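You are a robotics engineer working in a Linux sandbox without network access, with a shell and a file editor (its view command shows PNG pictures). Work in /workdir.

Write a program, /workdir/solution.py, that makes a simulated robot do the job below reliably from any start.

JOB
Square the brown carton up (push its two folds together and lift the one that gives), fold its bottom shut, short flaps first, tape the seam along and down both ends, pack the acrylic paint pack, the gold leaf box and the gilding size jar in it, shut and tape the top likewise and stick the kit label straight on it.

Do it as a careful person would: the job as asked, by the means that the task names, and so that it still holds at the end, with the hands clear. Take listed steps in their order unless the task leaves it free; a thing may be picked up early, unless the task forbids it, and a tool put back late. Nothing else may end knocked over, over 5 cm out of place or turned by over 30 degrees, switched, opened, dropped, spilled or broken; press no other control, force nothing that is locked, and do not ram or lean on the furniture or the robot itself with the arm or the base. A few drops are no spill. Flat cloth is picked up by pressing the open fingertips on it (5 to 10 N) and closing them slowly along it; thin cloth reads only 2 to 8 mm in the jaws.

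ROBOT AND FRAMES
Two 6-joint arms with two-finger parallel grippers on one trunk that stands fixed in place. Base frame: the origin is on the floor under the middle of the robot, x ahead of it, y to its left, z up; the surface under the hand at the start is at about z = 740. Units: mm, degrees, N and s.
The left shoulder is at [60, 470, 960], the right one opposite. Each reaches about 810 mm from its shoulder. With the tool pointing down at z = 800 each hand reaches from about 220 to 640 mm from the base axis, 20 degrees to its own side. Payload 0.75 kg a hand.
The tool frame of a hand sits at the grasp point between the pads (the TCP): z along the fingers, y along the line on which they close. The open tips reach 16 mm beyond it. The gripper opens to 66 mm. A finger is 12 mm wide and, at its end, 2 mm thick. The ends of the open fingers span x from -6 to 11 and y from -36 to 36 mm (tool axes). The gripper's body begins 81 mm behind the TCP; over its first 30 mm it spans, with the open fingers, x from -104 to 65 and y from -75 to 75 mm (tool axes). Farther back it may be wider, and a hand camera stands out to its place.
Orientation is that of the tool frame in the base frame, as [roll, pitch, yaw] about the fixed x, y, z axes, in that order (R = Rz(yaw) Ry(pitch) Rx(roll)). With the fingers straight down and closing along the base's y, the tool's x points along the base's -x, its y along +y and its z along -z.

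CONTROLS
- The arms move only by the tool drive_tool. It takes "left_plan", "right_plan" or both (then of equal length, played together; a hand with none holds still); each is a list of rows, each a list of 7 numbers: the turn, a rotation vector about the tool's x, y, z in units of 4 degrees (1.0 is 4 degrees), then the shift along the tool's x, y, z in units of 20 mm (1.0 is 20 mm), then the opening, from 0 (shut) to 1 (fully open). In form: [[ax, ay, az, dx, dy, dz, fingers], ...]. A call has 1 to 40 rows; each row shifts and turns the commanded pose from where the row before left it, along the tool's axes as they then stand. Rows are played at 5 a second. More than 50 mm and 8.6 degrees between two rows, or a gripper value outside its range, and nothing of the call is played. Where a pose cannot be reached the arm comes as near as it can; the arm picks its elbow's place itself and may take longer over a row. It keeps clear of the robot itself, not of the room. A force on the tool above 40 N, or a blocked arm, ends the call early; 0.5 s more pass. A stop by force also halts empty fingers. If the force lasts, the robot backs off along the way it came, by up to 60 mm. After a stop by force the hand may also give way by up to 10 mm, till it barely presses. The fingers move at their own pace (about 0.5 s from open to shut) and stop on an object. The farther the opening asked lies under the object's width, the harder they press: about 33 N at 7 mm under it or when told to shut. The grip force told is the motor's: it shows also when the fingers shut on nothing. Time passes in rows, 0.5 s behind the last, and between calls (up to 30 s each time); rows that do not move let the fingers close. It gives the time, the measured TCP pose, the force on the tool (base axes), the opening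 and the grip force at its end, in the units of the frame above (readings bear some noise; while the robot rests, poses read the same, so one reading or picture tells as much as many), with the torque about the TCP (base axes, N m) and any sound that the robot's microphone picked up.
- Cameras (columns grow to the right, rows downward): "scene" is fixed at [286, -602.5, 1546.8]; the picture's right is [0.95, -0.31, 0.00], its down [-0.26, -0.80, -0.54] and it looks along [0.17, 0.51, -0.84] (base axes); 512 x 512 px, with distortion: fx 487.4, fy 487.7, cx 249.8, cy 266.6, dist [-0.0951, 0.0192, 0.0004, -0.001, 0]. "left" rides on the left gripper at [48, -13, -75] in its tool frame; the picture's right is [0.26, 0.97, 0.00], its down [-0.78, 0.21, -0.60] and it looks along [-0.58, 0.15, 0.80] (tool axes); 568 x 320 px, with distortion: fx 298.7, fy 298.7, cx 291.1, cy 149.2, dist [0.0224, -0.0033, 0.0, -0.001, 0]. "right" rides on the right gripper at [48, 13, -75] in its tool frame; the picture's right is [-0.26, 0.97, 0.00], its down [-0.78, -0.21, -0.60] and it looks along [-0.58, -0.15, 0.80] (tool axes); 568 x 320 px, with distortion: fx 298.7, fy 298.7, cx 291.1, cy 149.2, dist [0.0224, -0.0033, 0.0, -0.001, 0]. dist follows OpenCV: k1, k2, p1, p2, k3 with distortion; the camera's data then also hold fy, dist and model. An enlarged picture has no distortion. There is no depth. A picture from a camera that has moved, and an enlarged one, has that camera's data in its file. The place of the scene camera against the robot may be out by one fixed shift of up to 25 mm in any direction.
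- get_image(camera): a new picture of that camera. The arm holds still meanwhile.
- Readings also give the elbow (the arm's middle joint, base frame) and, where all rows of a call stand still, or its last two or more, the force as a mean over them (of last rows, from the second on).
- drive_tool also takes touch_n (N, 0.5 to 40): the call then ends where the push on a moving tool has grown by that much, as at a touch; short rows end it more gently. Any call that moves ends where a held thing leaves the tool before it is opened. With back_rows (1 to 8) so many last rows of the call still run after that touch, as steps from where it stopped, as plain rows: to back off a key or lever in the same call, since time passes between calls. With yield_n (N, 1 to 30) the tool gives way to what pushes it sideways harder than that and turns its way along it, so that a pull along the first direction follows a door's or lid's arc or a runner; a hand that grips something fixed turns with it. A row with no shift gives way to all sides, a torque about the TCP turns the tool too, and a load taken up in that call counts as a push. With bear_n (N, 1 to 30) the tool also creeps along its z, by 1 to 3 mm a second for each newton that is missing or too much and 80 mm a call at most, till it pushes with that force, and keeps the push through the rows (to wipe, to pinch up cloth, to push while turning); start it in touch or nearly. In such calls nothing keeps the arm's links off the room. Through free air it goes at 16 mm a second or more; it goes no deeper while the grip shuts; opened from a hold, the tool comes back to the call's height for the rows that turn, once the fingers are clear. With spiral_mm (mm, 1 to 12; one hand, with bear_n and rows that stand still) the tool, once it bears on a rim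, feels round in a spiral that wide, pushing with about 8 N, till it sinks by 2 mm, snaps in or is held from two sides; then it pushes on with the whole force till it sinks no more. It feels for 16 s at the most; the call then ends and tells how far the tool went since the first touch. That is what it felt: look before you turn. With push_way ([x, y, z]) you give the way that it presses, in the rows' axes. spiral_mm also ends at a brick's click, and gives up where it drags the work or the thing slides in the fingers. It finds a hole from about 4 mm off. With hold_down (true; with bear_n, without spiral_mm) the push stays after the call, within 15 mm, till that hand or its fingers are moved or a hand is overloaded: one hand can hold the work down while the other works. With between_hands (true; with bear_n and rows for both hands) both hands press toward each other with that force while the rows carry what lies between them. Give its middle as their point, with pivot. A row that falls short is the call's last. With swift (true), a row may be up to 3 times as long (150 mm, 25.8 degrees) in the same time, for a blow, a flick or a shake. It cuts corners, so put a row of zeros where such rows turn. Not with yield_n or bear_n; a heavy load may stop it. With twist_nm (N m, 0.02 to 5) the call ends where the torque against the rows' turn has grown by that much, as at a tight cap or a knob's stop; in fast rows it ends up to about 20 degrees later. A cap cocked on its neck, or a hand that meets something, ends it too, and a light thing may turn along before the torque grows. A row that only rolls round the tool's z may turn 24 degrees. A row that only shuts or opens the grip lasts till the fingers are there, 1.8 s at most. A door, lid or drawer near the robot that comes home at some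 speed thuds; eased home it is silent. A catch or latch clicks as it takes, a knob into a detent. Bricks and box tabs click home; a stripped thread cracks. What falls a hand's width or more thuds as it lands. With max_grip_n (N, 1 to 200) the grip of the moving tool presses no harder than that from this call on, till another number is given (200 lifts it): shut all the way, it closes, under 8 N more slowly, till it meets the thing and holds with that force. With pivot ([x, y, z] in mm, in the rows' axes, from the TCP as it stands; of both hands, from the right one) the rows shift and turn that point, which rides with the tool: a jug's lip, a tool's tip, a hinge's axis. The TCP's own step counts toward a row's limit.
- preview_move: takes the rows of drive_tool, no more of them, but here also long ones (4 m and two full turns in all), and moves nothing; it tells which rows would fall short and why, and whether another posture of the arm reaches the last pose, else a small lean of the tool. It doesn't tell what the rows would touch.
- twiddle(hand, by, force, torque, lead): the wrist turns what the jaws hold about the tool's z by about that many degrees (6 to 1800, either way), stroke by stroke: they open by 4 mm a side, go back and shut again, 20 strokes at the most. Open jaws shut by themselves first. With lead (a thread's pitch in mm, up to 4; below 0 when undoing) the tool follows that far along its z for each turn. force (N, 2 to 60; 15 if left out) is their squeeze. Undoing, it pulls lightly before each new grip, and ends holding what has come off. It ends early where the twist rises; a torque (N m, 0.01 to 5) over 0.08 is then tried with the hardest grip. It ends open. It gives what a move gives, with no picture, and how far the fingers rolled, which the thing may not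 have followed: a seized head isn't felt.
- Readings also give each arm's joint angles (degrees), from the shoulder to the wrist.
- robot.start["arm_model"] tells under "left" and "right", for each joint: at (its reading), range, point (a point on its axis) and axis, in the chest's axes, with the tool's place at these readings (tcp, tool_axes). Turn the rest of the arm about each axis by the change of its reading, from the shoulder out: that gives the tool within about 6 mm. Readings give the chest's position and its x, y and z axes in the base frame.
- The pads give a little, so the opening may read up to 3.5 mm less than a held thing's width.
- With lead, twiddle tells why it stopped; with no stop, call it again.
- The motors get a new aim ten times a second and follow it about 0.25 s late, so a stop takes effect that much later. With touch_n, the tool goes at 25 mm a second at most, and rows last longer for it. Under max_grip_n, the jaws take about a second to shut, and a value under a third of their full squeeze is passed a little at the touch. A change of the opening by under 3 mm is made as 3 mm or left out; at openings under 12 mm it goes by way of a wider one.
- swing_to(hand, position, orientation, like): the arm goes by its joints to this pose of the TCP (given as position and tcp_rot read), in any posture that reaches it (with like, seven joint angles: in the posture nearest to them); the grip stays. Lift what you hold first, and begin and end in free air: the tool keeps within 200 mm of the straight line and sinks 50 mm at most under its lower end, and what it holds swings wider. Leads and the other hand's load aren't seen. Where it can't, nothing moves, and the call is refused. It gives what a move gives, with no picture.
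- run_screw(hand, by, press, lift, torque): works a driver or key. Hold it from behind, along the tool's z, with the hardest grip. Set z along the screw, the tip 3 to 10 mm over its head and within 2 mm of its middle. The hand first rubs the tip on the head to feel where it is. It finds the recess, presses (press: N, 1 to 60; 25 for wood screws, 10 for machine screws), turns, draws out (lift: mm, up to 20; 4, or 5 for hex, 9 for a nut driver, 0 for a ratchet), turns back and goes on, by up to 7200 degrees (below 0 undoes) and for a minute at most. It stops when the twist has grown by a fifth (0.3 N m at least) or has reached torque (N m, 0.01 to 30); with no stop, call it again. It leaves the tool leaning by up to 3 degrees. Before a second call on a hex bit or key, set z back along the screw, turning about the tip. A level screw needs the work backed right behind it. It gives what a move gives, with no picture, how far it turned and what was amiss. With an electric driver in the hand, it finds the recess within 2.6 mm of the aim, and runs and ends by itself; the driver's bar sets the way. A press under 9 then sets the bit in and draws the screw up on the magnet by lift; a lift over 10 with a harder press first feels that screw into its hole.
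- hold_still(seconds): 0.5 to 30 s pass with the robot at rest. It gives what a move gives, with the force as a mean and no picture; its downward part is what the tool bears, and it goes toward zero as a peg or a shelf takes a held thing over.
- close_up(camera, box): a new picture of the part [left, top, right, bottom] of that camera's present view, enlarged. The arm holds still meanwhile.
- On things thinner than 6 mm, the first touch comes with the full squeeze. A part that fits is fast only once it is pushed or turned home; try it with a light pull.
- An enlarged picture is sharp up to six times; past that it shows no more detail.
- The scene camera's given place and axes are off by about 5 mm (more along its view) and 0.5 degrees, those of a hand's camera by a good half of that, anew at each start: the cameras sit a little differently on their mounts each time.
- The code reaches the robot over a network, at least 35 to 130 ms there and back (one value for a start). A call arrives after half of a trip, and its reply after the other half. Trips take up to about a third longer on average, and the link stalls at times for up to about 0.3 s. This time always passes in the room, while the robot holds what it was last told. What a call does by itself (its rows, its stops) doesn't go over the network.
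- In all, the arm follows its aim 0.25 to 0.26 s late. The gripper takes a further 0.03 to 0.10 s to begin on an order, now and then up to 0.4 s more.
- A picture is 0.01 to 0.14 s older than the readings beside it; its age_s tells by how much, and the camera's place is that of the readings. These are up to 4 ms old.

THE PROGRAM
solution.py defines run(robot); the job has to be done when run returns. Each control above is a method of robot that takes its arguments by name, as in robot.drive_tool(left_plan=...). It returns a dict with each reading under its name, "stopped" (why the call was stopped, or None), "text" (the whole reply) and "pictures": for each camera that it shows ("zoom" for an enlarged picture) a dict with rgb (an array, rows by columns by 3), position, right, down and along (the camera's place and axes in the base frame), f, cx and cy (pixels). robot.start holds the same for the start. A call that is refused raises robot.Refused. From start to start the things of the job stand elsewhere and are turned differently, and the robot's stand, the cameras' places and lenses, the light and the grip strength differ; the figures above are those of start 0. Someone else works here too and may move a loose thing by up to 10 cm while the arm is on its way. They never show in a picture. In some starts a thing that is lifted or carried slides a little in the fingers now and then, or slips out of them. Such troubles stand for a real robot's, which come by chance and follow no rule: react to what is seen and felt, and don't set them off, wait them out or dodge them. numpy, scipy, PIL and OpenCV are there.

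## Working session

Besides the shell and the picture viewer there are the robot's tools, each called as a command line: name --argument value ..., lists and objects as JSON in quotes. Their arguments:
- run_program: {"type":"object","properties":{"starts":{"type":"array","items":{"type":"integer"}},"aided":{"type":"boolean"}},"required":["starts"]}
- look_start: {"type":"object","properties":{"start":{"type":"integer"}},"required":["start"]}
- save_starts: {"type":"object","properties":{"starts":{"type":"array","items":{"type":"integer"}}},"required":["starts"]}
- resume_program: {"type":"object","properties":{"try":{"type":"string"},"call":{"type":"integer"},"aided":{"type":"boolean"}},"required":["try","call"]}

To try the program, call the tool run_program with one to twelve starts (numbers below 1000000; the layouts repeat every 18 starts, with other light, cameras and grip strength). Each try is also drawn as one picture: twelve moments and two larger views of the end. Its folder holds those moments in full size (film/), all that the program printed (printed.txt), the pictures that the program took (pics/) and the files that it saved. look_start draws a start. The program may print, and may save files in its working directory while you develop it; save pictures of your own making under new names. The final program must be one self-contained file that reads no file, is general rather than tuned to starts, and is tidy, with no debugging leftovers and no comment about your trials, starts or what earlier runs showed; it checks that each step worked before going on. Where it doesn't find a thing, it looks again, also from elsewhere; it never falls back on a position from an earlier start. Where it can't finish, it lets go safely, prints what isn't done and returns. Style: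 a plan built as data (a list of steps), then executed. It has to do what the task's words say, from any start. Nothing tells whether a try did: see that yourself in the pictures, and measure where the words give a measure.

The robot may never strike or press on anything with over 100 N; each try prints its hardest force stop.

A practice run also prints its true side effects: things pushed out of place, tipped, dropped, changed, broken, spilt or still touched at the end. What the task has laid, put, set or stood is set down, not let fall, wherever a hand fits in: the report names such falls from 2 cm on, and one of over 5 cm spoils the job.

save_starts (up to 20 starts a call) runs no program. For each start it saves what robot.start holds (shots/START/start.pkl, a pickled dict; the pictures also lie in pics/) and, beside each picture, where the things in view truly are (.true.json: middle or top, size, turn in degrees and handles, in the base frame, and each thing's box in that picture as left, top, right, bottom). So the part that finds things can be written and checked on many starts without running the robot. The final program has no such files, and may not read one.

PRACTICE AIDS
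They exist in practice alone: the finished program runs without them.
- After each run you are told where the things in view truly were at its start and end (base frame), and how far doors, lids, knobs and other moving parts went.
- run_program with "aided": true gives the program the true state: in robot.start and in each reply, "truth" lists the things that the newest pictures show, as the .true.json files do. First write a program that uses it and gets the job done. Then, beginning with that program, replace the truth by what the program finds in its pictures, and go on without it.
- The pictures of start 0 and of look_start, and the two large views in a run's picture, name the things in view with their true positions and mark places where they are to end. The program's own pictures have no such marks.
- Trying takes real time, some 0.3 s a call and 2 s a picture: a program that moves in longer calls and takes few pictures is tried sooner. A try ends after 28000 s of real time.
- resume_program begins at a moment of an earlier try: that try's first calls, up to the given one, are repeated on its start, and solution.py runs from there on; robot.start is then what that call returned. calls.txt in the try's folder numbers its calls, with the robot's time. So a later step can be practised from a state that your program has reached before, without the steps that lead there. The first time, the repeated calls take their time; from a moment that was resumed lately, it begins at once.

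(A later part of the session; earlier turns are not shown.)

```bash
cd /workdir/src; cat s3_world.py; sed -n 1,75p s1_geom.py
```

```text
# ---------------------------------------------------------------------------- the things

TABLE = 740.0
LENGTH, WIDTH, CARD, FLAP = 210.0, 150.0, 3.5, 76.0
LONG_HINGE, SHORT_HINGE = 50.5, 47.0            # from the carton's middle
LONG_FLAP, SHORT_FLAP = 204.0, 142.0
FAR, LEFT, NEAR, RIGHT = range(4)               # the walls of a carton that stands
FLAT, AJAR = 2.0, 7.0                           # angles between the walls of the carton
SPRUNG = 45.0                                   # to which a folded long flap springs back

ROBOT_BOXES = [box_between((-260, -640, 700), (195, 640, 835))] + [
    box_between((-20, y - 80, 835), (140, y + 80, 990)) for y in (-470, 470)]
# Till the table has been looked over: anything low in front, anything tall at the back.
UNSEEN = [box_between((200, -800, 0), (900, 600, 860)), box_between((620, -800, 0), (900, 600, 1100))]

# The label sticks out of the feeder toward its -x.
LABEL_LENGTH, LABEL_WIDTH, LABEL_EDGE, FEEDER_HEIGHT = 114.0, 76.0, -83.0, 75.0
LABEL = Box(shift(), vec(LABEL_LENGTH / 2, LABEL_WIDTH / 2, .2), "white")
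FEEDER = [LABEL.moved(shift(LABEL_EDGE + LABEL_LENGTH / 2, 0, FEEDER_HEIGHT)),
          box_between((-59, -60, 0), (59, 60, FEEDER_HEIGHT - .5))]

LEAFLET = [box_between((0, -210, 0), (2, 210, 297), "white").moved(rot_y(27.5)),
           box_between((10, -210, 0), (193, 210, 5))]

# The tape gun's frame: x from the handle to the roller, z along the roll's axle.
GUN_HEIGHT, GUN_WEIGHT = 29.0, 4.0
ROLL, ROLLER, BLADE = vec(36.5, 10, 0), vec(141, -50, 1), vec(129.5, -23.5, 1)
ROLLER_RADIUS = 12.5
GUN = [drum(ROLL, 36, 52, "red"), drum(ROLL, 52, 49, "orange"),
       box_between((-151, -27.5, -16), (-25, -8, 16), "red"), box_between((80, -63, -29), (154, -15, 29))]
GUN_BALLS = np.array(
    [(*(ROLL + 28 * vec(cos(a), sin(a), 0)), 31) for a in range(0, 360, 45)]
    + [(x, -18, 0, 20) for x in range(-138, -20, 28)]
    + [(x, y, z, 14) for x, y in ((141, -50), (122, -32), (100, -35)) for z in (-15, 15)], float)


@dataclass
class Thing:
    """A rigid thing. It has no pose till it is found, nor while it is held or packed."""
    name: str
    shape: list
    grain: float = 9.0          # steps in which to search for it
    turns: float = 180.0        # how far from its usual heading it can look different
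    height: float = 0.0         # of its frame over the table
    pose: np.ndarray = None

    @property
    def spread(self):
        return vec(15, 15, 10 if self.turns else 0)

    def boxes(self):
        return [] if self.pose is None else [box.moved(self.pose) for box in self.shape]

    def at(self, pose):
        return replace(self, pose=pose)

    def varied(self, values):
        return self.at(shift(*values[:2]) @ self.pose @ rot_z(values[2]))

    def rivals(self):
        """Other shapes that the thing may have where it is."""
        return []

    def postures(self):
        """The ways in which it may rest on the table."""
        return [self if self.pose is not None else self.at(shift(z=TABLE + self.height))]


@dataclass
class Item(Thing):
    """A thing to pack; its frame is at the middle of its foot, x along its length."""
    across: float = 0.0         # how far from the carton's seam it goes, toward the near wall
    slot: np.ndarray = None     # its pose in the carton, once it is packed

    @classmethod
    def sized(cls, name, size, colour, across, is_round=False):
        box = Box(shift(z=size[2] / 2), vec(*size) / 2, colour, is_round)
        return cls(name, [box], turns=0 if is_round else 90, across=across)

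    @property
    def size(self):
        return 2 * self.shape[0].half

    @property
    def slots(self):
        """Its poses in the left and the right half of the carton."""
        return [shift(along, self.across, CARD / 2 - SHORT_HINGE) @ rot_z(90) for along in (41, -41)]

    def settle_in(self, carton, pose):
        """Count the item as packed, in the slot that is nearest to that pose."""
        spot = origin(invert(carton.pose) @ pose)
        self.pose, self.slot = None, min(self.slots, key=lambda slot: np.linalg.norm(origin(slot) - spot))

    def box(self, pose=None):
        return self.shape[0].moved(self.pose if pose is None else pose)


@dataclass
class Carton:
    """The pose is at the carton's middle, x along the long walls and z along the folds.

    flaps[0] are the flaps at the +z end and flaps[1] the others, each angle counted inward from
    its wall's plane. Of a carton that stands, z points up and x to the left; of one that lies,
    y points up.
    """
    pose: np.ndarray
    shear: float = 90.0
    flaps: np.ndarray = field(default_factory=lambda: np.zeros((2, 4)))
    name, grain, turns = "carton", 14.0, 45.0

    @classmethod
    def lying(cls, base, shear):
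        """On a long wall whose middle is at `base` on the table, +z toward the base's -x."""
        across = vec(cos(shear), sin(shear), 0) * WIDTH / 2
        return cls(base @ shift(z=CARD) @ rot_z(-90) @ rot_x(90) @ shift(*across), shear)

    @property
    def base(self):
        return self.pose @ invert(Carton.lying(np.eye(4), self.shear).pose)

    @property
    def stands(self):
        return abs(self.pose[2, 2]) > .7

    @property
    def stands_on_bottom(self):
        return self.stands and self.flaps[1].min() > 60

    def is_under(self, point):
        return (np.abs(place(invert(self.pose), point)[:2]) < (LENGTH / 2, WIDTH / 2)).all()

    @property
    def spread(self):
        """How far a look may correct the place, the heading, the shear and each flap."""
        if self.shear < AJAR:
            return np.r_[15, 15, 8, np.zeros(9)]
        loose = (self.flaps < 60) * (vec(12, 1.5) if self.stands else vec(4, 4))[:, None]
        return np.r_[15, 15, 8, 4, loose.ravel()]

    def at(self, pose):
        return replace(self, pose=pose)

    def varied(self, values):
        shear = self.shear + values[3]
        if self.stands:
            pose = shift(*values[:2]) @ self.pose @ rot_z(values[2])
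        else:
            pose = Carton.lying(shift(*values[:2]) @ self.base @ rot_z(values[2]), shear).pose
        return Carton(pose, shear, self.flaps + values[4:].reshape(2, 4))

    def rivals(self):
        if not self.stands:
            return [Carton.lying(self.base, shear) for shear in (FLAT, *range(12, 125, 13))
                    if abs(shear - self.shear) > 6 and self.flaps.max() < 45]
        free = [[NEAR], [FAR], [NEAR, FAR]] + [[LEFT], [RIGHT]] * bool(self.flaps[0, [NEAR, FAR]].max() < 30)
        return [self.with_flaps(walls, angle) for walls in free for angle in (-30, 5, SPRUNG, 85)
                if np.abs(angle - self.flaps[0, walls]).min() > 20]

    def postures(self):
        tipped, spot = self.tipped(), origin(self.pose)[:2]
        turned = [tipped, tipped.tipped().tipped()] if self.shear > 60 else []
        return ([self] + ([] if self.stands else self.rivals()[:8:2])
                + [each.moved_to(*spot, heading(self.pose)).upright() for each in turned])

    def moved_to(self, x, y, toward):
        """The carton on the table at that place, its left end pointing toward that azimuth."""
        height = WIDTH / 2 + CARD
        if self.stands:
            height = LONG_HINGE + (CARD / 2 if self.upright().flaps[1].min() > 45 else FLAP)
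        turned = rot_z(wrap(toward - heading(self.pose), 180))[:3, :3] @ self.pose[:3, :3]
        pose = shift(x, y, TABLE + height)
        pose[:3, :3] = turned
        return self.at(pose)

    def tipped(self):
        return self.at(self.pose @ rot_x(math.copysign(90, self.pose[1, 0])))

    def with_flaps(self, walls, angle):
        flaps = self.flaps.copy()
        flaps[0, list(walls)] = angle
        return replace(self, flaps=flaps)

    def sprung(self):
        return self.with_flaps((NEAR, FAR), np.minimum(self.flaps[0, [NEAR, FAR]], SPRUNG))

    def upright(self):
        """The same carton; if it stands, described with z upward and x to the left."""
        carton = self
        if not carton.stands:
            return carton
        if carton.pose[2, 2] < 0:
            carton = Carton(carton.pose @ rot_x(180), 180 - carton.shear,
                            carton.flaps[::-1, [NEAR, LEFT, FAR, RIGHT]])
        if abs(wrap(heading(carton.pose) - 105)) > 90:
            carton = Carton(carton.pose @ rot_z(180), carton.shear, np.roll(carton.flaps, 2, 1))
        return carton

    def boxes(self):
        """For each wall: the wall, its flap at +z and its flap at -z."""
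        along, across = X * LENGTH / 2, vec(cos(self.shear), sin(self.shear), 0) * WIDTH / 2
        sides = ((-across, 0), (along, self.shear), (across, 180), (-along, self.shear + 180))
        panels = []
        for wall, (middle, direction) in enumerate(sides):
            width, hinge, flap = ((WIDTH, SHORT_HINGE, SHORT_FLAP) if wall % 2
                                  else (LENGTH, LONG_HINGE, LONG_FLAP))
            plane = self.pose @ shift(*middle) @ rot_z(direction) @ shift(y=-CARD / 2)
            panels.append(Box(plane, vec(width / 2, CARD / 2, hinge), "card"))
            for end, angle in zip((1, -1), self.flaps[:, wall]):
                pose = plane @ shift(z=end * hinge) @ rot_x(-end * angle) @ shift(z=end * FLAP / 2)
                panels.append(Box(pose, vec(flap, CARD, FLAP) / 2, "card"))
        return panels


class Room:
    """What the arms must keep off. Outside of routes, fingers and loads may reach the table.

    Loose boxes can be moved out of the way, so coming near them only leaves less to spare.
    """

    def __init__(self, boxes, loose=()):
        self.boxes, self.loose = ROBOT_BOXES + boxes, loose

    def loose_gaps(self, balls):
        return np.maximum(gaps(balls, self.loose), IN_THE_WAY) - 5

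    def gaps(self, balls, strict=False):
        low = balls[..., FIRST_FOREARM_BALL:None if strict else FIRST_FINGER_BALL, :]
        balls = balls[..., FIRST_FOREARM_BALL:, :]
        return np.min([gaps(balls, self.boxes), self.loose_gaps(balls),
                       (low[..., 2] - low[..., 3]).min(-1) - TABLE], 0)


class Scene:
    """Where the things are believed to be."""

    def __init__(self):
        self.carton = None
        self.items = [Item.sized("acrylic paint pack", (110, 52, 28), "green", 0),
                      Item.sized("gold leaf box", (85, 50, 32), "glossy", 28),
                      Item.sized("gilding size jar", (48, 48, 41), "pale", -45, is_round=True)]
        self.gun = Thing("tape gun", GUN, turns=80, height=GUN_HEIGHT)
        self.feeder = Thing("label feeder", FEEDER, turns=60)
        self.leaflet = Thing("leaflet", LEAFLET, grain=20, turns=20)
        self.unseen = UNSEEN
        self.near_edge, self.left_edge = 200.0, 500.0       # of the table

    @property
    def table(self):
        return box_between((self.near_edge, self.left_edge - 1300, TABLE - 20),
                           (self.near_edge + 700, self.left_edge, TABLE), "table")

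    def things(self):
        return [thing for thing in (self.carton, self.gun, self.feeder, self.leaflet, *self.items)
                if thing is not None and thing.pose is not None]

    def loose_items(self):
        return [item for item in self.items if item.pose is not None]

    def packed_boxes(self, carton):
        return [item.box(carton.pose @ item.slot) for item in self.items if item.slot is not None]

    def boxes(self, *but):
        left_out = [thing.name for thing in but]
        return [box for thing in self.things() if thing.name not in left_out for box in thing.boxes()]

    def room(self, *but):
        return Room(self.unseen + self.boxes(*but))


"""Erect the brown carton, pack the kit, tape the carton shut and label it.

Lengths are in mm, angles in degrees, forces in N. Poses are 4x4 matrices in the base frame.
A hand's frame has the tool's axes and sits between the fingertips. PLAN, at the end of the
file, lists the steps; run() works through it.
"""
import itertools
import math
from contextlib import suppress
from copy import copy
from dataclasses import dataclass, field, replace
from functools import cache, partial
from typing import Callable, NamedTuple

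import cv2
import numpy as np
from scipy.sparse.csgraph import dijkstra
from scipy.spatial.transform import Rotation


class Trouble(Exception):
    """Something did not go as planned."""


class Refusal(Trouble):
    """The robot has refused a call."""


class NoWay(Trouble):
    """An arm cannot get to where it is wanted."""


def require(condition, complaint):
    if not condition:
        raise Trouble(complaint)


# ---------------------------------------------------------------------------- geometry

X, Y, Z = np.eye(3)
NOWHERE = np.zeros(3)


def vec(*values):
    return np.array(values, float)


def unit(v):
    return v / np.linalg.norm(v, axis=-1, keepdims=True)


def wrap(degrees, period=360):
    return (degrees + period / 2) % period - period / 2


def sin(degrees):
    return np.sin(np.radians(degrees))


def cos(degrees):
    return np.cos(np.radians(degrees))


def azimuth(v):
    return np.degrees(np.arctan2(v[1], v[0]))


def shift(x=0.0, y=0.0, z=0.0):
    pose = np.eye(4)
    pose[:3, 3] = x, y, z
    return pose


def spin(axis, degrees):
    """Turn about a coordinate axis; an array of angles gives an array of poses."""
```

```bash
cd /workdir/src; cat s4_2eyes.py; cat dev_common.py; cat dev_log.py | head -120; cat off.py
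```

```text
# ---------------------------------------------------------------------------- looking

TABLE_LOW, TABLE_HIGH = vec(220, -720), vec(900, 480)       # where things may lie
LOOKOUTS = (((400, 80), (420, 280), (460, -470), (600, -200)),
            ((540, 180), (320, 200), (350, -600), (400, -250)),
            ((420, -60), (540, 380), (560, -580), (620, -20)))
LOOKS = np.array([aim(toward, dip, roll) for toward in range(0, 360, 30)
                  for dip in (42, 56, 70, 84) for roll in range(0, 360, 45)])
RESTS = [vec(inward, lean, elbow, 0, 75, 0) for inward in (10, -25, -60, -85)
         for lean, elbow in ((-35, 125), (-15, 95), (-50, 150))]
JOINT_ERROR, HAND_CAMERA_ERROR, SCENE_CAMERA_ERROR = (
    vec(1, 1, 1, 2.5, 2.5, 2.5), vec(2, 2, 3, .3, .3, .3), vec(14, 14, 14, .5, .5, .5))
SLIPPAGE = vec(8, 2, 8, 4, 10, 4)       # how far a thing may shift and turn about the pads' middle


def extent(thing):
    """The middle of the thing, and how far it reaches from there."""
    corners = np.vstack([box.dots(1e3) for box in thing.boxes()])
    middle = (corners.min(0) + corners.max(0)) / 2
    return middle, np.linalg.norm(corners - middle, axis=1).max()


def offset_between(first, second):
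    """How far apart two estimates of a thing are, at the most."""
    corners = np.vstack([box.dots(1e3) for box in first.boxes()])
    return np.linalg.norm(place(second.pose @ invert(first.pose), corners) - corners, axis=1).max()


class Sighting(NamedTuple):
    thing: object
    fit: Fit

    def tell(self, thing):
        """If the sighting is sure, let the thing be as it was seen."""
        if self.fit.sure:
            vars(thing).update(vars(self.thing))
        return self.fit.sure


def best_sighting(sightings):
    return max(sightings, key=lambda sighting: sighting.fit.score, default=None)


class Eyes:
    """Finds the things with the cameras, moving the arms to see or to let see."""

    def __init__(self, rig, scene):
        self.rig, self.scene = rig, scene
        shots = rig.robot.start["pictures"]
        self.fixed = Camera("scene", None, shots["scene"])
        self.hands = {arm: Camera(arm.name, arm, shots[arm.name]) for arm in rig.arms}
        self.wide = Picture(self.fixed, shots["scene"], self.body())

    def body(self):
        return np.vstack([arm.body(Load()) for arm in self.rig.arms])

    def snap(self, camera):
        shot = self.rig.call("get_image", camera=camera.name)["pictures"][camera.name]
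        return Picture(camera, shot, self.body())

    def zoom(self, point, radius):
        """The fixed camera's picture of what lies round the point."""
        local = place(invert(self.wide.pose), point)
        limit = len(self.wide.shown)
        half = np.clip(self.wide.lens[0, 0] * radius / local[2], limit / 10, limit / 2)
        spot = self.wide.pixels(local).clip(half, limit - half)
        reply = self.rig.call("close_up", camera="scene", box=np.r_[spot - half, spot + half].round().tolist())
        return Picture(self.fixed, reply["pictures"]["zoom"], self.body())

    def glance(self, point, radius):
        """Pictures from those cameras that see the point as the arms stand."""
        def sees(arm):
            local = place(invert(arm.pose @ self.hands[arm].mount), point)
            return local[2] < 550 and np.hypot(*local[:2]) < .7 * local[2] + radius

        return [self.zoom(point, radius + 100)] + [
            self.snap(camera) for arm, camera in self.hands.items() if sees(arm)]

    def viewpoints(self, arm, point, distances):
        """Joint angles, clear of everything, with which the hand's camera looks at the point."""
        poses = np.vstack([shift(*point) @ LOOKS @ back(distance) for distance in distances])
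        joints = arm.solve(poses @ invert(self.hands[arm].mount))[0]
        joints = joints[((joints > JOINT_LOW + 10) & (joints < JOINT_HIGH - 10)).all(1)
                        & (joints[:, 2] > 30) & (np.abs(joints[:, 3]) < 100) & (joints[:, 4] > 20)]
        return self.clear(arm, joints)

    def clear(self, arm, joints):
        balls = arm.balls(joints, 1.0)
        return joints[(self.scene.room().gaps(balls, strict=True) > 35)
                      & (ball_gaps(balls, self.rig.other(arm).body()) > 50)]

    def take_place(self, arm, choices, point, radius):
        """Go to the nearest of the joint angles that leave the fixed camera its view."""
        eye = origin(self.wide.pose)
        rays = point + radius * np.vstack([NOWHERE, np.eye(3), -np.eye(3)[:2]]) - eye
        balls = arm.balls(choices, 1.0)
        aside = np.linalg.norm(np.cross(balls[..., None, :3] - eye, unit(rays)), axis=-1)
        blocked = (aside < balls[..., 3:] + 10).any(1).mean(1)
        costs = sweep(choices - arm.joints) + 1200 * blocked
        for joints in choices[np.argsort(costs)[:4]]:
            with suppress(NoWay):
                return self.rig.travel(arm, joints, self.scene.room(), 1.0)
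        raise NoWay(f"the {arm.name} arm cannot get to a place to look from")

    def rest(self, arm, point, radius=150):
        self.take_place(arm, self.clear(arm, np.array(RESTS)), point, radius)

    def face(self, arm, point, radius):
        """A picture of what lies round the point from that hand; none if it cannot get there."""
        choices = self.viewpoints(arm, point, np.maximum(vec(1.7, 2.2, 2.7) * radius, 250))
        if not len(choices):
            self.rest(arm, point, radius)
            return []
        self.take_place(arm, choices, point, radius)
        return [self.snap(self.hands[arm])]

    def inspect(self, arm, point, outward):
        """Close pictures of the point from several places, all as nearly `outward` of it as can be."""
        choices = self.viewpoints(arm, point, (220, 270, 330))
        eyes = origin(arm.hand(choices) @ self.hands[arm].mount)
        ranked = choices[np.argsort(-unit(eyes - point) @ outward)]
        for group in np.array_split(ranked[:30], 3):
            with suppress(NoWay):
                self.take_place(arm, group, point, 0)
                yield self.snap(self.hands[arm])

    def watchers(self, y):
        """The free arms that can look at that part of the table."""
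        return [arm for arm in self.rig.arms if arm.is_free and arm.side * y > -300]

    def views(self, point, radius):
        pictures = [picture for arm in self.watchers(point[1]) for picture in self.face(arm, point, radius)]
        return pictures + [self.zoom(point, radius + 100)]

    def surroundings(self, thing):
        return [self.scene.table] + ROBOT_BOXES + self.scene.boxes(thing)

    def refine(self, thing, pictures):
        result = fit(pictures, lambda values: thing.varied(values).boxes(), thing.spread,
                     (16, 9, 5, 3), self.surroundings(thing))
        return Sighting(thing.varied(result.values), result)

    def locate(self, thing, pictures, low=TABLE_LOW, high=TABLE_HIGH):
        """Matches for the thing between two corners on the table."""
        others = self.scene.boxes(thing)
        motions = search(pictures, thing.boxes(), self.surroundings(thing), low, high,
                         thing.turns, thing.grain)
        sightings = [self.refine(thing.at(motion @ thing.pose), pictures) for motion in motions]
        return [sighting for sighting in sightings
                if gaps(as_balls(origin(sighting.thing.boxes()[0].pose)[None]), others) > 14]

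    def sight(self, thing, pictures, postures=()):
        """The best match for the thing; while it is poor, also near by, in other shapes and postures."""
        spot, best = origin(thing.boxes()[0].pose)[:2], self.refine(thing, pictures)
        for guess in (thing, *postures[1:]):
            if best.fit.share < .8:
                best = best_sighting([best] + self.locate(guess, pictures, spot - 150, spot + 150))
            if guess is thing or best.fit.share > SURE:
                best = self.reshape(best, pictures)
            if best.fit.share > PLAIN:
                break
        return best

    def reshape(self, best, pictures):
        while best.fit.share < .88:
            shapes, best = best.thing.rivals(), self.refine(best.thing, pictures)
            rival = best_sighting(self.refine(shape, pictures) for shape in shapes)
            if rival is None or rival.fit.score < best.fit.score + max(20, (best.fit.shown - best.fit.matched) / 2):
                break
            best = rival
        return best

    def find(self, thing):
        """Bring what is believed about the thing up to date."""
        middle, radius = extent(thing)
        pictures = self.glance(middle, radius)
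        sighting = self.sight(thing, pictures)
        if not sighting.fit.plain:
            guess = sighting.thing if sighting.fit.sure else thing
            sighting = self.sight(guess, self.views(*extent(guess)), guess.postures())
        if not sighting.tell(thing):
            self.discover([thing])

    def update(self, thing):
        """Correct what is believed about the thing by what shows as the arms stand."""
        self.sight(thing, self.glance(*extent(thing))).tell(thing)

    def in_hand(self, thing, arm, grip):
        """The thing's pose as the cameras show it in the hand, which took it with the pose `grip`."""
        def held(values):
            return thing.at(arm.pose @ back(PADS) @ nudge(values) @ invert(grip @ back(PADS)))

        result = fit(self.glance(*extent(held(np.zeros(6)))), lambda values: held(values).boxes(),
                     SLIPPAGE, (25, 16, 9, 5, 3, 3), BACKDROP)
        return Sighting(held(result.values), result)

    def confirm(self, thing, tolerance, leniency):
        """Whether the thing is where it is believed to be, by what shows as the arms stand."""
        sighting = self.refine(thing, self.glance(*extent(thing)))
        near = offset_between(thing, sighting.thing) < tolerance + leniency + sighting.fit.doubt
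        sighting.tell(thing)
        return sighting.fit.shown < 12 or (near and sighting.fit.share > SURE - .09 * leniency)

    def discover(self, things, pictures=()):
        """Search the whole table for the things, from ever more places."""
        missing, pictures = list(things), list(pictures)
        for spots in LOOKOUTS:
            for x, y in spots:
                arm = self.rig.left if y > -100 else self.rig.right
                if arm.is_free:
                    pictures += self.face(arm, vec(x, y, TABLE), 160)
            pictures.append(self.snap(self.fixed))
            for thing in list(missing):
                best = best_sighting(sighting for posture in thing.postures()
                                     for sighting in self.locate(posture, pictures))
                if best and self.sight(best.thing, pictures).tell(thing):
                    missing = [other for other in missing if other is not thing]
            if not missing:
                return pictures
        raise Trouble("cannot find the " + " and the ".join(thing.name for thing in missing))

    def measure_table(self, pictures):
        xs, ys = np.arange(150, 900, 5.0), np.arange(-900, 650, 5.0)
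        grid = np.stack(np.meshgrid(xs, ys, [TABLE], indexing="ij"), -1)[:, :, 0]
        shows = np.any([picture.shares("table", grid) > .6 for picture in pictures], 0)
        self.scene.near_edge = xs[shows.sum(1) > 40].min()
        self.scene.left_edge = ys[shows.sum(0) > 20].max()

    def calibration_views(self, arm, point, count=10):
        """Pictures of what lies at the point from postures that differ much."""
        self.rest(self.rig.other(arm), point)
        choices, chosen = self.viewpoints(arm, point, (300, 350, 400, 470)), [arm.joints]
        for _ in range(min(count, len(choices))):
            apart = np.linalg.norm((choices[:, None] - chosen) * vec(2, 2, 1.5, 1, 1, .6), axis=-1)
            chosen.append(choices[apart.min(1).argmax()])
        chosen, pictures = chosen[1:], []
        while chosen:
            joints = chosen.pop(np.argmin(sweep(np.array(chosen) - arm.joints)))
            with suppress(NoWay):
                self.rig.travel(arm, joints, self.scene.room(), 1.0)
                pictures.append(self.snap(self.hands[arm]))
        return pictures

    def calibrate(self, carton, pictures):
        """Find the errors of joints and cameras with which all pictures show one flat carton."""
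        def sketch(values):
            rows = values[12:].reshape(5, 6).copy()
            self.fixed.error = rows[0]
            for i, (arm, camera) in enumerate(self.hands.items()):
                arm.offsets, camera.error = rows[1 + i], rows[3 + i]
            return carton.varied(values[:12]).boxes()

        spread = np.r_[2 * carton.spread, SCENE_CAMERA_ERROR, JOINT_ERROR, JOINT_ERROR,
                       HAND_CAMERA_ERROR, HAND_CAMERA_ERROR]
        result = fit(pictures, sketch, spread, (55, 40, 25, 14, 8, 5, 3, 3), self.surroundings(carton))
        sketch(result.values)
        for arm in self.rig.arms:
            arm.start_afresh()
        return Sighting(carton.varied(result.values[:12]), result)

    def spot_flat_carton(self):
        """Roughly where the flat carton lies; the cameras need not agree yet."""
        guess = Carton.lying(shift(z=TABLE), FLAT)
        for x, y in ((430, -130), (450, -280), (450, 20)):
            pictures = self.views(vec(x, y, TABLE), 190)
            best = best_sighting(s for picture in pictures for s in self.locate(guess, [picture]))
            if best and best.fit.sure:
                return best.thing
        raise Trouble("cannot find the flat carton")

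    def survey(self):
        """Calibrate arms and cameras on the flat carton, then find everything else."""
        scene, arms = self.scene, self.rig.arms
        for arm in arms:
            self.rig.swing(arm, arm.joints)
        carton = self.spot_flat_carton()
        middle = origin(carton.pose)
        pictures = [picture for arm in arms for picture in self.calibration_views(arm, middle)]
        self.rest(self.rig.right, middle)
        pictures.append(self.zoom(middle, 230))
        sighting = self.calibrate(carton, pictures)
        require(sighting.fit.share > .8, "the pictures of the flat carton do not agree")
        scene.carton = sighting.thing
        paint, box, jar = scene.items
        things = [scene.feeder, scene.gun, scene.leaflet, paint, jar, box]
        self.measure_table(pictures + self.discover(things, pictures[::3]))
        scene.unseen = []


# ============================================================ development overlay
import json, glob, pickle, sys, types, time, os
np.set_printoptions(precision=1, suppress=True, linewidth=220)
EDGE = [210,300,215,230,278,275,275,272,245,280,278,215,280,235,272,262,282,245]
LEFT_EDGE = [440,500,470,365,450,490,500,500,480,420,500,370,380,430,370,400,500,480]
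LEAF = [685,775,605,680,730,725,728,690,695,755,735,655,728,690,728,712,675,690]
HUB = [(478,-527,22),(554,-472,38),(495,-405,27),(466,-470,-12),(522,-499,11),(569,-372,23),(519,-466,17),(546,-341,3),(487,-438,13),(535,-567,-8),(532,-430,29),(461,-646,-1),(519,-550,12),(455,-503,10),(566,-594,2),(504,-558,13),(523,-476,7),(491,-488,-5)]
CAL = {8:{'right':vec(-0.45,-0.49,0.79,0.71,-0.83,-1.02),'left':vec(-0.82,-0.12,0.14,2.3,0.44,1.24)},13:{'right':vec(-0.52,-0.89,1.04,0.73,-0.91,-0.36),'left':vec(0.55,0.19,-0.46,-3.3,2.12,1.6)}}
WALLS = ('front','right','back','left')
def kabsch(P,Q):
    a,b=P.mean(0),Q.mean(0); U,_,Vt=np.linalg.svd((Q-b).T@(P-a)); T=np.eye(4); T[:3,:3]=U@np.diag([1,1,np.linalg.det(U@Vt)])@Vt; T[:3,3]=b-T[:3,:3]@a
    return T
def true_carton(things, old=None):
    T={t['name']:t for t in things}; g=lambda n:T.get('brown carton'+n)
    an=[t['now'] if w!='back' else 180-t['now'] for w in WALLS[1:] if (t:=g(f' {w} wall'))]
    fl=np.array([[(g(f' {w} {e} flap') or {}).get('now',np.nan) for w in WALLS] for e in('bottom','top')],float)
    if old is not None: fl=np.where(np.isnan(fl),old.flaps,fl)
    c=Carton(np.eye(4),an[0] if an else (old.shear if old else FLAT),np.nan_to_num(fl)); pan=c.boxes(); P,Q=[],[]
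    for i,w in enumerate(WALLS):
        for j,n in enumerate((f' {w} wall' if i else '',f' {w} bottom flap',f' {w} top flap')):
            if g(n): P.append(origin(pan[3*i+j].pose)); Q.append(g(n)['centre'])
    if len(P)<3 or np.linalg.svd(np.array(P)-np.mean(P,0))[1][1]<10: return None
    c.pose=kabsch(np.array(P),np.array(Q,float)); return c
def tidy(c):
    if abs(c.pose[2,2])>.7:
        c=c.upright(); return replace(c,pose=shift(*origin(c.pose))@rot_z(heading(c.pose)))
    if c.pose[2,1]>0:
        b=c.base; return replace(Carton.lying(shift(*origin(b)[:2],TABLE)@rot_z(heading(b)),c.shear),flaps=c.flaps)
    return c
def foot(t): return shift(*t['centre'][:2],t['foot_top_z'][0])@rot_z(t['yaw'])
def layout_things(n):
    T={}
    for f in glob.glob(f'/workdir/shots/{n}/pics/*.true.json'):
        for t in json.load(open(f))['things']: T[t['name']]=t
    return T
def fill_scene(scene,n):
    T=layout_things(n); t=T.get('brown carton') or dict(centre=[505,-75],yaw=-128)
    scene.carton=Carton.lying(shift(*t['centre'][:2],TABLE)@rot_z(t['yaw']+90),FLAT)
    if 'brown carton' not in T and true_carton(T.values()): scene.carton=tidy(true_carton(T.values()))
    for it in scene.items: it.pose=foot(T[it.name])
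    t=T['kit label']; scene.feeder.pose=shift(*t['centre'][:2],TABLE)@rot_z(t['yaw']+90)@shift(26)
    x,y,a=HUB[n]; scene.gun.pose=shift(x,y,TABLE+GUN_HEIGHT)@rot_z(a)@shift(*-ROLL)
    scene.near_edge,scene.left_edge=EDGE[n],LEFT_EDGE[n]; scene.unseen=[]
    scene.leaflet.pose=shift(LEAF[n],-175,TABLE)
def layout_of(start):
    T={t['name']:t for t in start['truth']}; score=[]
    for n in range(18):
        L=layout_things(n); score.append(np.mean([np.linalg.norm(vec(*L[k]['centre'])-T[k]['centre']) for k in T if k in L and 'centre' in T[k]]))
    return int(np.argmin(score))
def show(c):
    if abs(c.pose[2,2])>.7:
        c=c.upright(); return f"up {origin(c.pose)} az {heading(c.pose):.1f} tilt {np.degrees(np.arccos(min(1,c.pose[2,2]))):.0f} sh {c.shear:.0f} fl {c.flaps[0].round()} {c.flaps[1].round()}"
    return f"ly {origin(c.pose)} x {c.pose[:3,0]*100} z {c.pose[:3,2]*100} sh {c.shear:.0f} fl {np.abs(c.flaps).max(1).round()}"

def draw(p,boxes,others,scale=1.):
    im=cv2.undistort(p.shot['rgb'],p.lens,vec(*p.shot.get('dist',[0]*5)))[...,::-1].copy(); im[p.shown<.5,0]=np.minimum(im[p.shown<.5,0],200)+40
    im=cv2.resize(im,None,fx=scale,fy=scale,interpolation=cv2.INTER_CUBIC)
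    o=outline_of(boxes,origin(p.pose),4,others); pts=place(invert(p.pose),o.on(boxes)); n=o.normals@p.pose[:3,:3]
    for c in set(o.colours):
        k=o.colours==c; off,found,vis=p.find_edges(c,pts[k],n[k],4)
        for uv,a,f,v in zip(p.pixels(pts[k]),off,found,vis):
            if v: cv2.circle(im,tuple((((uv+.5)*scale-.5)*16).round().astype(int).tolist()),24,(0,255,0) if f and abs(a)<3 else (0,255,255) if f else (0,0,255),-1,cv2.LINE_AA,4)
    return im
def strip(ims,h=320): return np.hstack([cv2.resize(i,(int(i.shape[1]*h/i.shape[0]),h),interpolation=cv2.INTER_AREA) for i in ims])


# ---- logging and checkpoints
CFG = json.load(open('/workdir/src/cfg.json'))
STRENGTH={}; T0=time.time(); LOGF = open('log.txt','w'); NCALL=[0]; LAST={}; TRUTH={}
def log(*a): LOGF.write(' '.join(map(str,a))+'\n'); LOGF.flush()
_call=Rig.call
def call(self,control,**k):
    if NCALL[0]==CFG.get('calls'): NCALL[0]+=1; raise Enough()
    NCALL[0]+=1; r=_call(self,control,**k); LAST.update(r)
    for h in('left','right'): STRENGTH[h]=max(STRENGTH.get(h,0),r.get(h+'_grip_force',0))
    for t in r.get('truth') or []:
        if r.get('pictures'): TRUTH[t['name']]=FRESH[t['name']]=t
    for l in r['text'].split('\n'):
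        if l.startswith('heard'): log('     ',l)
    if r.get('stopped'): log('      STOP',r['stopped'])
    return r
Rig.call=call
def status(a):
    e=invert(a.target)@a.pose
    return f"{a.name[0]} {origin(a.pose).round().astype(int)} e{origin(a.pose)-origin(a.target)} r{np.linalg.norm(turn_of(e)):.1f} F{np.round(LAST.get(a.name+'_force',[0])).astype(int)} w{a.width:.1f}"+(f' q{a.joints.round().astype(int)} dq{(a.joints-a.row[:6]).round().astype(int)}' if CFG.get('q') else '')
_play=Rig.play
def play(self,*legs,**o):
    if legs[0].name in CFG.get('split',[]) and len(legs[0].stretches)>CFG.get('chunk',1):
        k=CFG.get('chunk',1)
        for i in range(0,len(legs[0].stretches),k):
            play(self,*(l._replace(stretches=l.stretches[i:i+k]) for l in legs),**o)
        return
    try: _play(self,*legs,**o)
    finally:
        if legs[0].name not in CFG.get('mute',['near','leave','in','shut','open','above','up']): log(f"  {NCALL[0]:4d} {legs[0].name:8s}",' | '.join(status(l.arm) for l in legs))
    if legs[0].name in CFG.get('snap',[]) : snap(self,legs[0].name)
Rig.play=play
def snap(rig,tag):
    if 'zoom' in CFG and tag not in('carton','items'): r=rig.call('close_up',camera='scene',box=CFG['zoom']); im=r['pictures']['zoom']
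    else: r=rig.call('get_image',camera='scene'); im=r['pictures']['scene']
    cv2.imwrite(f'snap_{NCALL[0]:04d}_{tag}.jpg',im['rgb'][...,::-1])
    if r.get('truth'):
        c=true_carton(r['truth'])
        if rig.right.load.weight==GUN_WEIGHT: log('       gun',true_roller(r['truth']))
        log('       true',*([[t['centre'],t.get('yaw'),t.get('tilt')] for t in r['truth'] if t['name'] in CFG['watch']] if 'watch' in CFG else [show(c) if c else None]))
        for a in rig.arms:
            for t in r['truth']:
                if a.load.weight and t['name'] in CFG.get('watch',[]) and 'carton' not in t['name']: log('       in hand',place(invert(a.pose),place(GAUGE[0],t['centre'])))
    for h in CFG.get('hands',[]): cv2.imwrite(f'snap_{NCALL[0]:04d}_{tag}_{h}.jpg',rig.call('get_image',camera=h)['pictures'][h]['rgb'][...,::-1])
    return r
_swing=Rig.swing
def swing(self,arm,j):
    if np.abs(arm.joints[:3]-j[:3]).max()>.1 and abs(abs(j[4])-BENT)>.01: log('      swing',arm.name,arm.joints,j)
    _swing(self,arm,j)
Rig.swing=swing
def enc(v):
    if isinstance(v,(Carton,Thing)): return ('@',type(v).__name__,{k:enc(x) for k,x in v.__dict__.items()})
    if isinstance(v,Box): return ('@','Box',v._asdict())
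    if isinstance(v,list): return [enc(x) for x in v]
    return v
def dec(v):
    if isinstance(v,tuple) and v and isinstance(v[0],str) and v[0]=='@': return globals()[v[1]](**{k:dec(x) for k,x in v[2].items() if k!='spot'})
    if isinstance(v,list): return [dec(x) for x in v]
    return v
def cameras(E): return [E.fixed,*E.hands.values()]
def state(job):
    arms={a.name:{k:(v.__dict__ if k=='load' else v) for k,v in a.__dict__.items()} for a in job.rig.arms}
    return dict(n=NCALL[0],arms=arms,scene={k:enc(v) for k,v in job.scene.__dict__.items()},cams=[(c.error,c.mount,c.table_tone) for c in cameras(job.eyes)],truth=TRUTH,gauge=GAUGE[0])
def save_state(job,name): pickle.dump(state(job),open(name,'wb'))
def load_state(job,name):
    S=pickle.load(open(name,'rb')); NCALL[0]=S['n']; TRUTH.update(S['truth']); GAUGE[0]=S['gauge']
    for a in job.rig.arms:
        for k,v in S['arms'][a.name].items(): setattr(a,k,Load(**v) if k=='load' else v)
    for k,v in S['scene'].items(): setattr(job.scene,k,dec(v))
    for a,b in zip(job.scene.items,Scene().items): a.across=b.across
    for c,v in zip(cameras(job.eyes),S['cams']): c.error,c.mount,c.table_tone=v
GAUGE=[np.eye(4)]; FRESH={}
def versus(thing):
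    if thing.pose is None: return 'none'
    if isinstance(thing,Carton):
        t=true_carton(FRESH.values())
        if t is None: return show(thing)
        t=t.at(GAUGE[0]@t.pose); return show(thing)+'\n             true '+show(t)
    n={'tape gun':'red tape gun','label feeder':'kit label'}.get(thing.name,thing.name); c=origin(thing.boxes()[0].pose if n=='kit label' else thing.pose); s=f'{thing.name} {c[:2]} {heading(thing.pose):.0f}'
    t=FRESH.get(n)
    if t and n!='leaflet': s+=f" err {(c-place(GAUGE[0],t['centre']))[:2]} {wrap(heading(thing.pose)-t['yaw']-90*(n=='kit label')-heading(GAUGE[0]),180) if thing.turns else 0:.1f}"
    return s
FITS=[]; SHOTS=[]
_P=Picture.__init__
def _pinit(s,camera,shot,body):
    _P(s,camera,shot,body); s.shot=shot; s.n=NCALL[0]; SHOTS[:]=[shot]
    if CFG.get('rec'): pickle.dump(dict(cam=camera.name,shot=shot,body=body,read=s.read),open(f'p{NCALL[0]:04d}.pkl','wb'))
Picture.__init__=_pinit
_refine=Eyes.refine
def refine(s,thing,pictures,*a,**k): r=_refine(s,thing,pictures,*a,**k); FITS.append((r,pictures,s.surroundings(thing))); return r
Eyes.refine=refine
def spy(name):
    old=getattr(Eyes,name)
    def new(s,thing,*a,**k):
        FITS.clear(); FRESH.clear(); n=NCALL[0]; r='raised'
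        try: r=old(s,thing,*a,**k); return r
        finally:
            if FITS:
                last=[f for f in FITS if f[1] is FITS[-1][1]]; b=max(last,key=lambda f:f[0].fit.score); f=b[0].fit
                log(f'    {n:4d} {name} {r} [{f.matched}/{f.shown} d{f.doubt:.1f} n{len(FITS)} p{len(b[1])}]',versus(thing))
                cv2.imwrite(f'look_{n:04d}_{name}.jpg',strip([draw(p,b[0].thing.boxes(),b[2]) for p in b[1][-4:]]))
    setattr(Eyes,name,new)
spy('find'); spy('confirm'); spy('update')
JOB=[]
_ji=Job.__init__
def ji(s,r): _ji(s,r); JOB.append(s)
Job.__init__=ji
def seam_frame(): return invert(top_of(JOB[0].scene.carton)@shift(z=CARD/2))
def true_roller(truth):
    for t in truth:
        if 'tape gun' in t['name']:
            f=lambda p: place(seam_frame(),place(GAUGE[0],p)); c,h=f(t['centre']),f(t['handles'][0])
            s2=azimuth((c-h)[[0,2]])+np.degrees(math.atan2(17.5,93)); r=c[[0,2]]+141*vec(cos(s2),sin(s2))-50*vec(sin(s2),-cos(s2))
            return f'true slant {s2:.0f} roller [{r[0]:.0f} {c[1]+1.5*(c[1]-h[1]):.0f} {r[1]:.0f}]'
_ih=Eyes.in_hand
def in_hand(s,thing,arm,grip):
    FRESH.clear(); n=NCALL[0]; g=s.glance; P=[]; s.glance=lambda *a:(P.extend(g(*a)),P)[1]
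    r=_ih(s,thing,arm,grip); del s.glance; F=seam_frame()
    log(f'    {n:4d} in_hand [{r.fit.matched}/{r.fit.shown} p{len(P)}]',r.fit.values,'nominal',place(F@arm.pose@invert(grip),ROLLER).round(),'seen',place(F@r.thing.pose,ROLLER).round(),true_roller(FRESH.values()))
"""offline vision helpers"""
import sys,glob,copy
for f in ['s1_geom.py','s2_arm.py','s3_world.py']+sorted(glob.glob('/workdir/src/s4_*.py'))+['dev_common.py']: exec(compile(open(f if f[0]=='/' else '/workdir/src/'+f).read(),f,'exec'))
class Fake:
    class Refused(Exception): pass
    def __init__(s,start): s.start=start
def load(run,calibrated=False):
    D=pickle.load(open(glob.glob(f'/workdir/runs/{run}*/rec.pkl')[0],'rb')); rig=Rig(Fake(D['start'])); E=Eyes(rig,Scene())
    cams={'scene':E.fixed,**{a.name:c for a,c in E.hands.items()}}; P=[]
    def setcal(v):
        rows=v[12:].reshape(5,6).copy(); E.fixed.error=rows[0]
        for i,(a,c) in enumerate(E.hands.items()): a.offsets,c.error=rows[1+i],rows[3+i]
    for r in D['rec']:
        if r['tag'] not in('start','first','cal'): setcal(D['values'])
        c=cams[r['cam']]
        if c.arm: c.arm.read=r['read']
        p=Picture(c,r['shot'],r['body']); p.tag=r['tag']; p.shot=r['shot']; P.append(p)
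    if not calibrated: setcal(D['values']*0)
    E.setcal=setcal
    return E,P,D
def sheet(ims,cols,name='a'):
    w=max(i.shape[1] for i in ims); rows=[]
    for i in range(0,len(ims),cols):
        r=ims[i:i+cols]; c=np.zeros((max(x.shape[0] for x in r),w*cols,3),np.uint8)
        for j,x in enumerate(r): c[:x.shape[0],j*w:j*w+x.shape[1]]=x
        rows.append(c)
    cv2.imwrite(f'/workdir/v/{name}.jpg',np.vstack(rows),[1,90])
def free_camera(p,boxes):
    """the picture's own camera correction against the boxes"""
    keep=p.camera.error.copy()
    def sk(v): p.camera.error=keep+v; return boxes
    r=fit([p],sk,vec(30,30,30,5,5,5),(25,14,8,5,3,3),ROBOT_BOXES); sk(r.values); pose=p.pose; p.camera.error=keep
    return pose,r
def dec(v):
    if isinstance(v,tuple) and v and isinstance(v[0],str) and v[0]=='@': return globals()[v[1]](**{k:dec(x) for k,x in v[2].items() if v[1]=='Box' or k in globals()[v[1]].__dataclass_fields__})
    if isinstance(v,list): return [dec(x) for x in v]
    return v
def replay(run,ck=1):
    """eyes with the checkpoint's state, and a loader for recorded pictures"""
    d=f'/workdir/runs/{run}'; rig=Rig(Fake(pickle.load(open(d+'/start.pkl','rb')))); E=Eyes(rig,Scene()); S=pickle.load(open(f'{d}/ck{ck:02d}.pkl','rb'))
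    for a in rig.arms: a.offsets=S['arms'][a.name]['offsets']
    for k,v in S['scene'].items(): setattr(E.scene,k,dec(v))
    cams={'scene':E.fixed,**{a.name:c for a,c in E.hands.items()}}
    for c,v in zip(cams.values(),S['cams']): c.error,c.mount,c.table_tone=v
    def pics(lo,hi):
        out=[]
        for f in sorted(glob.glob(d+'/p[0-9]*.pkl')):
            n=int(f[-8:-4])
            if lo<=n<=hi:
                r=pickle.load(open(f,'rb')); c=cams[r['cam']]
                if c.arm: c.arm.read=r['read']
                p=Picture(c,r['shot'],r['body']); p.shot=r['shot']; p.n=n; out.append(p)
        return out
    return E,pics,S
```

```bash
cd /workdir; cat src/cfg.json; echo; ls runs | tail -12; sed -n 120,168p src/dev_log.py; ls runs/097* | head -60; cat runs/097*/log.txt | cut -c1-260
```

```text
{"from":"096_start93","first":18,"upto":19,"setbacks":0,"snap":["leave","fold","shut","in"],"split":["leave"],"chunk":1,"mute":["near"],"zoom":[130,200,290,360],"q":1}

093_start76
093_start77
093_start78
094_start78
095_start72
096_start90
096_start91
096_start92
096_start93
096_start94
096_start95
097_start93
    log(f'    {n:4d} in_hand [{r.fit.matched}/{r.fit.shown} p{len(P)}]',r.fit.values,'nominal',place(F@arm.pose@invert(grip),ROLLER).round(),'seen',place(F@r.thing.pose,ROLLER).round(),true_roller(FRESH.values()))
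    cv2.imwrite(f'look_{n:04d}_inhand.jpg',strip([draw(p,r.thing.boxes(),BACKDROP) for p in P]))
    return r
Eyes.in_hand=in_hand
def told(name):
    old=globals()[name]
    def new(job,*a): n=NCALL[0]; r=old(job,*a); log(f'    {n:4d} {name} {r} ({NCALL[0]-n} calls)'); cv2.imwrite(f'look_{n:04d}_{name}.jpg',SHOTS[-1]['rgb'][...,::-1]); return r
    globals()[name]=new
told('tape_shows'); told('item_shows'); told('label_skew')
_survey=Eyes.survey
def survey(s):
    _survey(s); FRESH.update(TRUTH); t=true_carton(TRUTH.values())
    if t: GAUGE[0]=s.scene.carton.pose@invert(tidy(t).pose)
    log('    edges',s.scene.near_edge,s.scene.left_edge,'gauge',place(GAUGE[0],(400,-100,740))-(400,-100,740),f'{heading(GAUGE[0]):.1f}','offs',*(a.offsets for a in s.rig.arms))
    for th in s.scene.things(): log('      ',versus(th).split('\n')[0])
Eyes.survey=survey
_cal=Eyes.calibrate
def calibrate(s,*a): r=_cal(s,*a); log('    calibrated',r.fit.matched,r.fit.shown,len(a[1])); return r
Eyes.calibrate=calibrate
class Enough(Exception): pass
def run(robot):
    import traceback,builtins
    first=CFG.get('first',0)
    if CFG.get('from'): robot.start['pictures']=pickle.load(open(f"/workdir/runs/{CFG['from']}/start.pkl",'rb'))['pictures']
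    pickle.dump(dict(robot.start),open('start.pkl','wb'))
    job=Job(robot); count=[0]
    if CFG.get('from'): load_state(job,f"/workdir/runs/{CFG['from']}/ck{first:02d}.pkl")
    def say(*a):
        log('!!',*a); builtins.print(*a)
        if 'Setback' in a[0]:
            if not isinstance(sys.exc_info()[1],Trouble): log(traceback.format_exc(limit=-4))
            snap(job.rig,'setback'); count[0]+=1
            if count[0]>CFG.get('setbacks',99): raise Enough()
    globals()['print']=say
    def wrapped(i,step):
        def do(job): log(f'== {i} {step.name} (call {NCALL[0]}, t {LAST.get("time",0):.0f}, real {time.time()-T0:.0f})'); step.do(job)
        def check(job):
            r=step.check(job)
            if r and not os.path.exists(f'ck{i+1:02d}.pkl'): save_state(job,f'ck{i+1:02d}.pkl')
            return r
        return step._replace(do=do,check=check)
    try:
        plan=[wrapped(i,s) for i,s in enumerate(PLAN)][first:CFG.get('upto',99)]
        for step in work_through(job,plan): print('Not done:',step.name)
        if 'experiment' in globals(): experiment(job)
        log('end',NCALL[0],STRENGTH,f'real {time.time()-T0:.0f}'); save_state(job,'ck99.pkl')
    except Enough: log('enough')
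    except Exception:
        log(traceback.format_exc(limit=-4)); snap(job.rig,'fail')
calls.txt
ck19.pkl
ck99.pkl
film
film.png
log.txt
look_0664_confirm.jpg
look_0669_confirm.jpg
look_0683_update.jpg
look_0702_update.jpg
look_0717_find.jpg
pics
printed.txt
snap_0675_in.jpg
snap_0677_shut.jpg
snap_0679_fold.jpg
snap_0681_leave.jpg
snap_0683_leave.jpg
snap_0694_in.jpg
snap_0696_shut.jpg
snap_0698_fold.jpg
snap_0700_leave.jpg
snap_0702_leave.jpg
snap_0714_leave.jpg
snap_0716_leave.jpg
solution.py
start.pkl
== 18 fold the long top flaps (call 661, t 0, real 884)
     664 confirm True [198/203 d0.7 n1 p3] up [ 371.8 -157.7  792.2] az 125.7 tilt 0 sh 92 fl [-7. 76. -9. 76.] [90. 90. 90. 90.]
             true up [ 371.9 -159.   792.3] az 125.5 tilt 0 sh 92 fl [-8. 70. -8. 76.] [90. 90.  0. 90.]
     669 confirm True [176/182 d0.8 n1 p3] up [ 372.1 -157.6  792.2] az 126.1 tilt 0 sh 92 fl [-5. 76. -9. 76.] [90. 90. 90. 90.]
             true up [ 371.9 -159.   792.3] az 125.5 tilt 0 sh 92 fl [-8. 70. -8. 76.] [90. 90.  0. 90.]
   673 press    r [ 396 -147  836] e[ 3.7 -3.1  2.1] r0.3 F[2 0 5] w65.5 q[44 30 88  0 62  8] dq[-1  0  0  0  0  0]
   674 in       l [ 253 -141  894] e[-1.  -0.9 -0.1] r0.3 F[-4 14  0] w33.8 q[ 79  45  55 -24  57  31] dq[0 0 0 0 0 0]
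       true up [ 368.2 -162.2  792.3] az 125.4 tilt 0 sh 92 fl [-8. 90. -8. 96.] [90.  0. 90. 90.]
   676 shut     l [ 254 -141  894] e[-0.3 -1.5 -0.2] r0.3 F[-3 15 -1] w2.4 q[ 79  45  55 -24  57  31] dq[0 0 0 0 0 0]
       true up [ 368.1 -162.2  792.3] az 125.4 tilt 0 sh 92 fl [ -8.  90. -10.  96.] [90.  0. 90. 90.]
   678 fold     l [ 300 -107  859] e[-3.3 -1.8  1.5] r0.8 F[-9  9  6] w2.5 q[ 50  52  78  97  62 -47] dq[0 0 0 0 0 0]
       true up [ 367.7 -161.7  792.2] az 125.0 tilt 0 sh 92 fl [-12.  91.  73.  97.] [90. 90.  0. 90.]
   680 leave    r [ 393 -145  878] e[ 0.4 -1.3  0.2] r0.3 F[ 2  2 -5] w66.0 q[44 26 85  0 69  8] dq[0 0 0 0 0 0]
       true up [ 367.7 -161.7  792.2] az 124.9 tilt 0 sh 92 fl [-12.  88.  73.  89.] [90. 90. 90.  0.]
   682 leave    r [ 393 -144  943] e[ 0.8 -0.1  0.7] r0.5 F[9 7 1] w66.0 q[46 11 97 -4 54 11] dq[ 0  0  0  0  0 -1]
       true up [ 367.7 -161.8  792.2] az 124.9 tilt 0 sh 92 fl [-12.  88.  73.  89.] [90. 90. 90.  0.]
     683 update None [118/121 d0.7 n1 p3] up [ 370.7 -156.3  792.2] az 125.1 tilt 0 sh 92 fl [-10.  88.  76.  88.] [90. 90. 90. 90.]
             true up [ 370.9 -157.6  792.2] az 125.1 tilt 0 sh 92 fl [-12.  88.  73.  89.] [90. 90. 90.  0.]
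   693 in       r [ 491 -176  897] e[ 1.4 -0.9  3.6] r0.7 F[2 2 3] w34.0 q[ 19  52  47  41 101  79] dq[0 0 0 0 0 0]
       true up [ 368.6 -162.2  792.4] az 125.0 tilt 0 sh 92 fl [-12.  88.  74.  89.] [90. 90. 90.  0.]
   695 shut     r [ 490 -177  896] e[ 0.8 -1.4  2.3] r0.4 F[3 1 5] w2.4 q[ 19  52  47  41 101  79] dq[0 0 0 0 0 0]
       true up [ 368.3 -162.4  792.5] az 124.7 tilt 0 sh 92 fl [-11.  88.  74.  89.] [90. 90. 90.  0.]
   697 fold     r [ 457 -206  890] e[14.6  2.9 24.2] r3.1 F[12  6 20] w17.5 q[  9  30 116  97  68 -38] dq[ 0 -2 -2  2  1  2]
       true up [ 365.5 -165.4  792.6] az 121.2 tilt 0 sh 92 fl [33. 88. 76. 89.] [ 0. 90. 90. 90.]
   699 leave    l [ 302 -107  857] e[-1.4 -2.4  0. ] r1.1 F[-5  4  4] w12.4 q[ 50  53  77  97  63 -47] dq[ 0  0 -1  0  0 -1]
       true up [ 376.3 -158.6  792.2] az 117.1 tilt 0 sh 92 fl [49. 96. 64. 89.] [ 0. 90. 90. 90.]
   701 leave    l [329 -54 864] e[ 4.2  1.9 -4.1] r0.9 F[ 8 -8 -6] w14.6 q[ 43  48  85  95  67 -49] dq[0 0 0 0 0 0]
       true up [ 379.2 -153.2  792.2] az 115.7 tilt 0 sh 92 fl [63. 89. 43. 88.] [90. 90.  0. 90.]
     702 update None [43/48 d1.3 n10 p3] up [ 382.2 -147.8  792.2] az 115.8 tilt 0 sh 92 fl [66. 88. 45. 88.] [90. 90. 90. 90.]
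             true up [ 382.3 -149.   792.3] az 115.9 tilt 0 sh 92 fl [63. 89. 43. 88.] [90. 90.  0. 90.]
   712 catch    l [344 -98 877] e[-3.6 -2.5  7.5] r0.8 F[-2  2  7] w63.7 q[ 60  36  80  27  25 -38] dq[ 0 -1  0  0  0  0]
   713 leave    r [ 443 -211  866] e[ 0.8 -2.4  0.1] r0.4 F[ 1 -1  2] w14.5 q[  9  31 118  95  67 -41] dq[0 0 0 0 0 0]
       true up [ 379.3 -153.4  792.1] az 115.7 tilt 0 sh 92 fl [64. 89. 54. 88.] [90. 90.  0. 90.]
   715 leave    r [ 435 -261  882] e[-0.1  0.3  0.7] r0.3 F[ 7  0 -6] w14.5 q[  1  27 121  88  72 -39] dq[0 0 0 0 0 0]
       true up [ 379.3 -153.4  792.1] az 115.7 tilt 0 sh 92 fl [64. 89. 54. 88.] [ 0. 90. 90. 90.]
   717 press    l [344 -96 857] e[-6.8 -2.   5.2] r0.6 F[  6 -10   8] w52.2 q[ 59  38  81  31  23 -42] dq[ 1 -1  1  1  0  0]
     717 find None [57/66 d1.2 n11 p3] up [ 381.2 -146.5  792.2] az 115.5 tilt 0 sh 92 fl [90. 90. 90. 90.] [90. 90. 90. 90.]
             true up [ 381.2 -147.3  792.4] az 115.6 tilt 0 sh 92 fl [84. 90. 81. 89.] [90. 90. 90.  0.]
end 720 {'left': 31.3, 'right': 31.5} real 989
```

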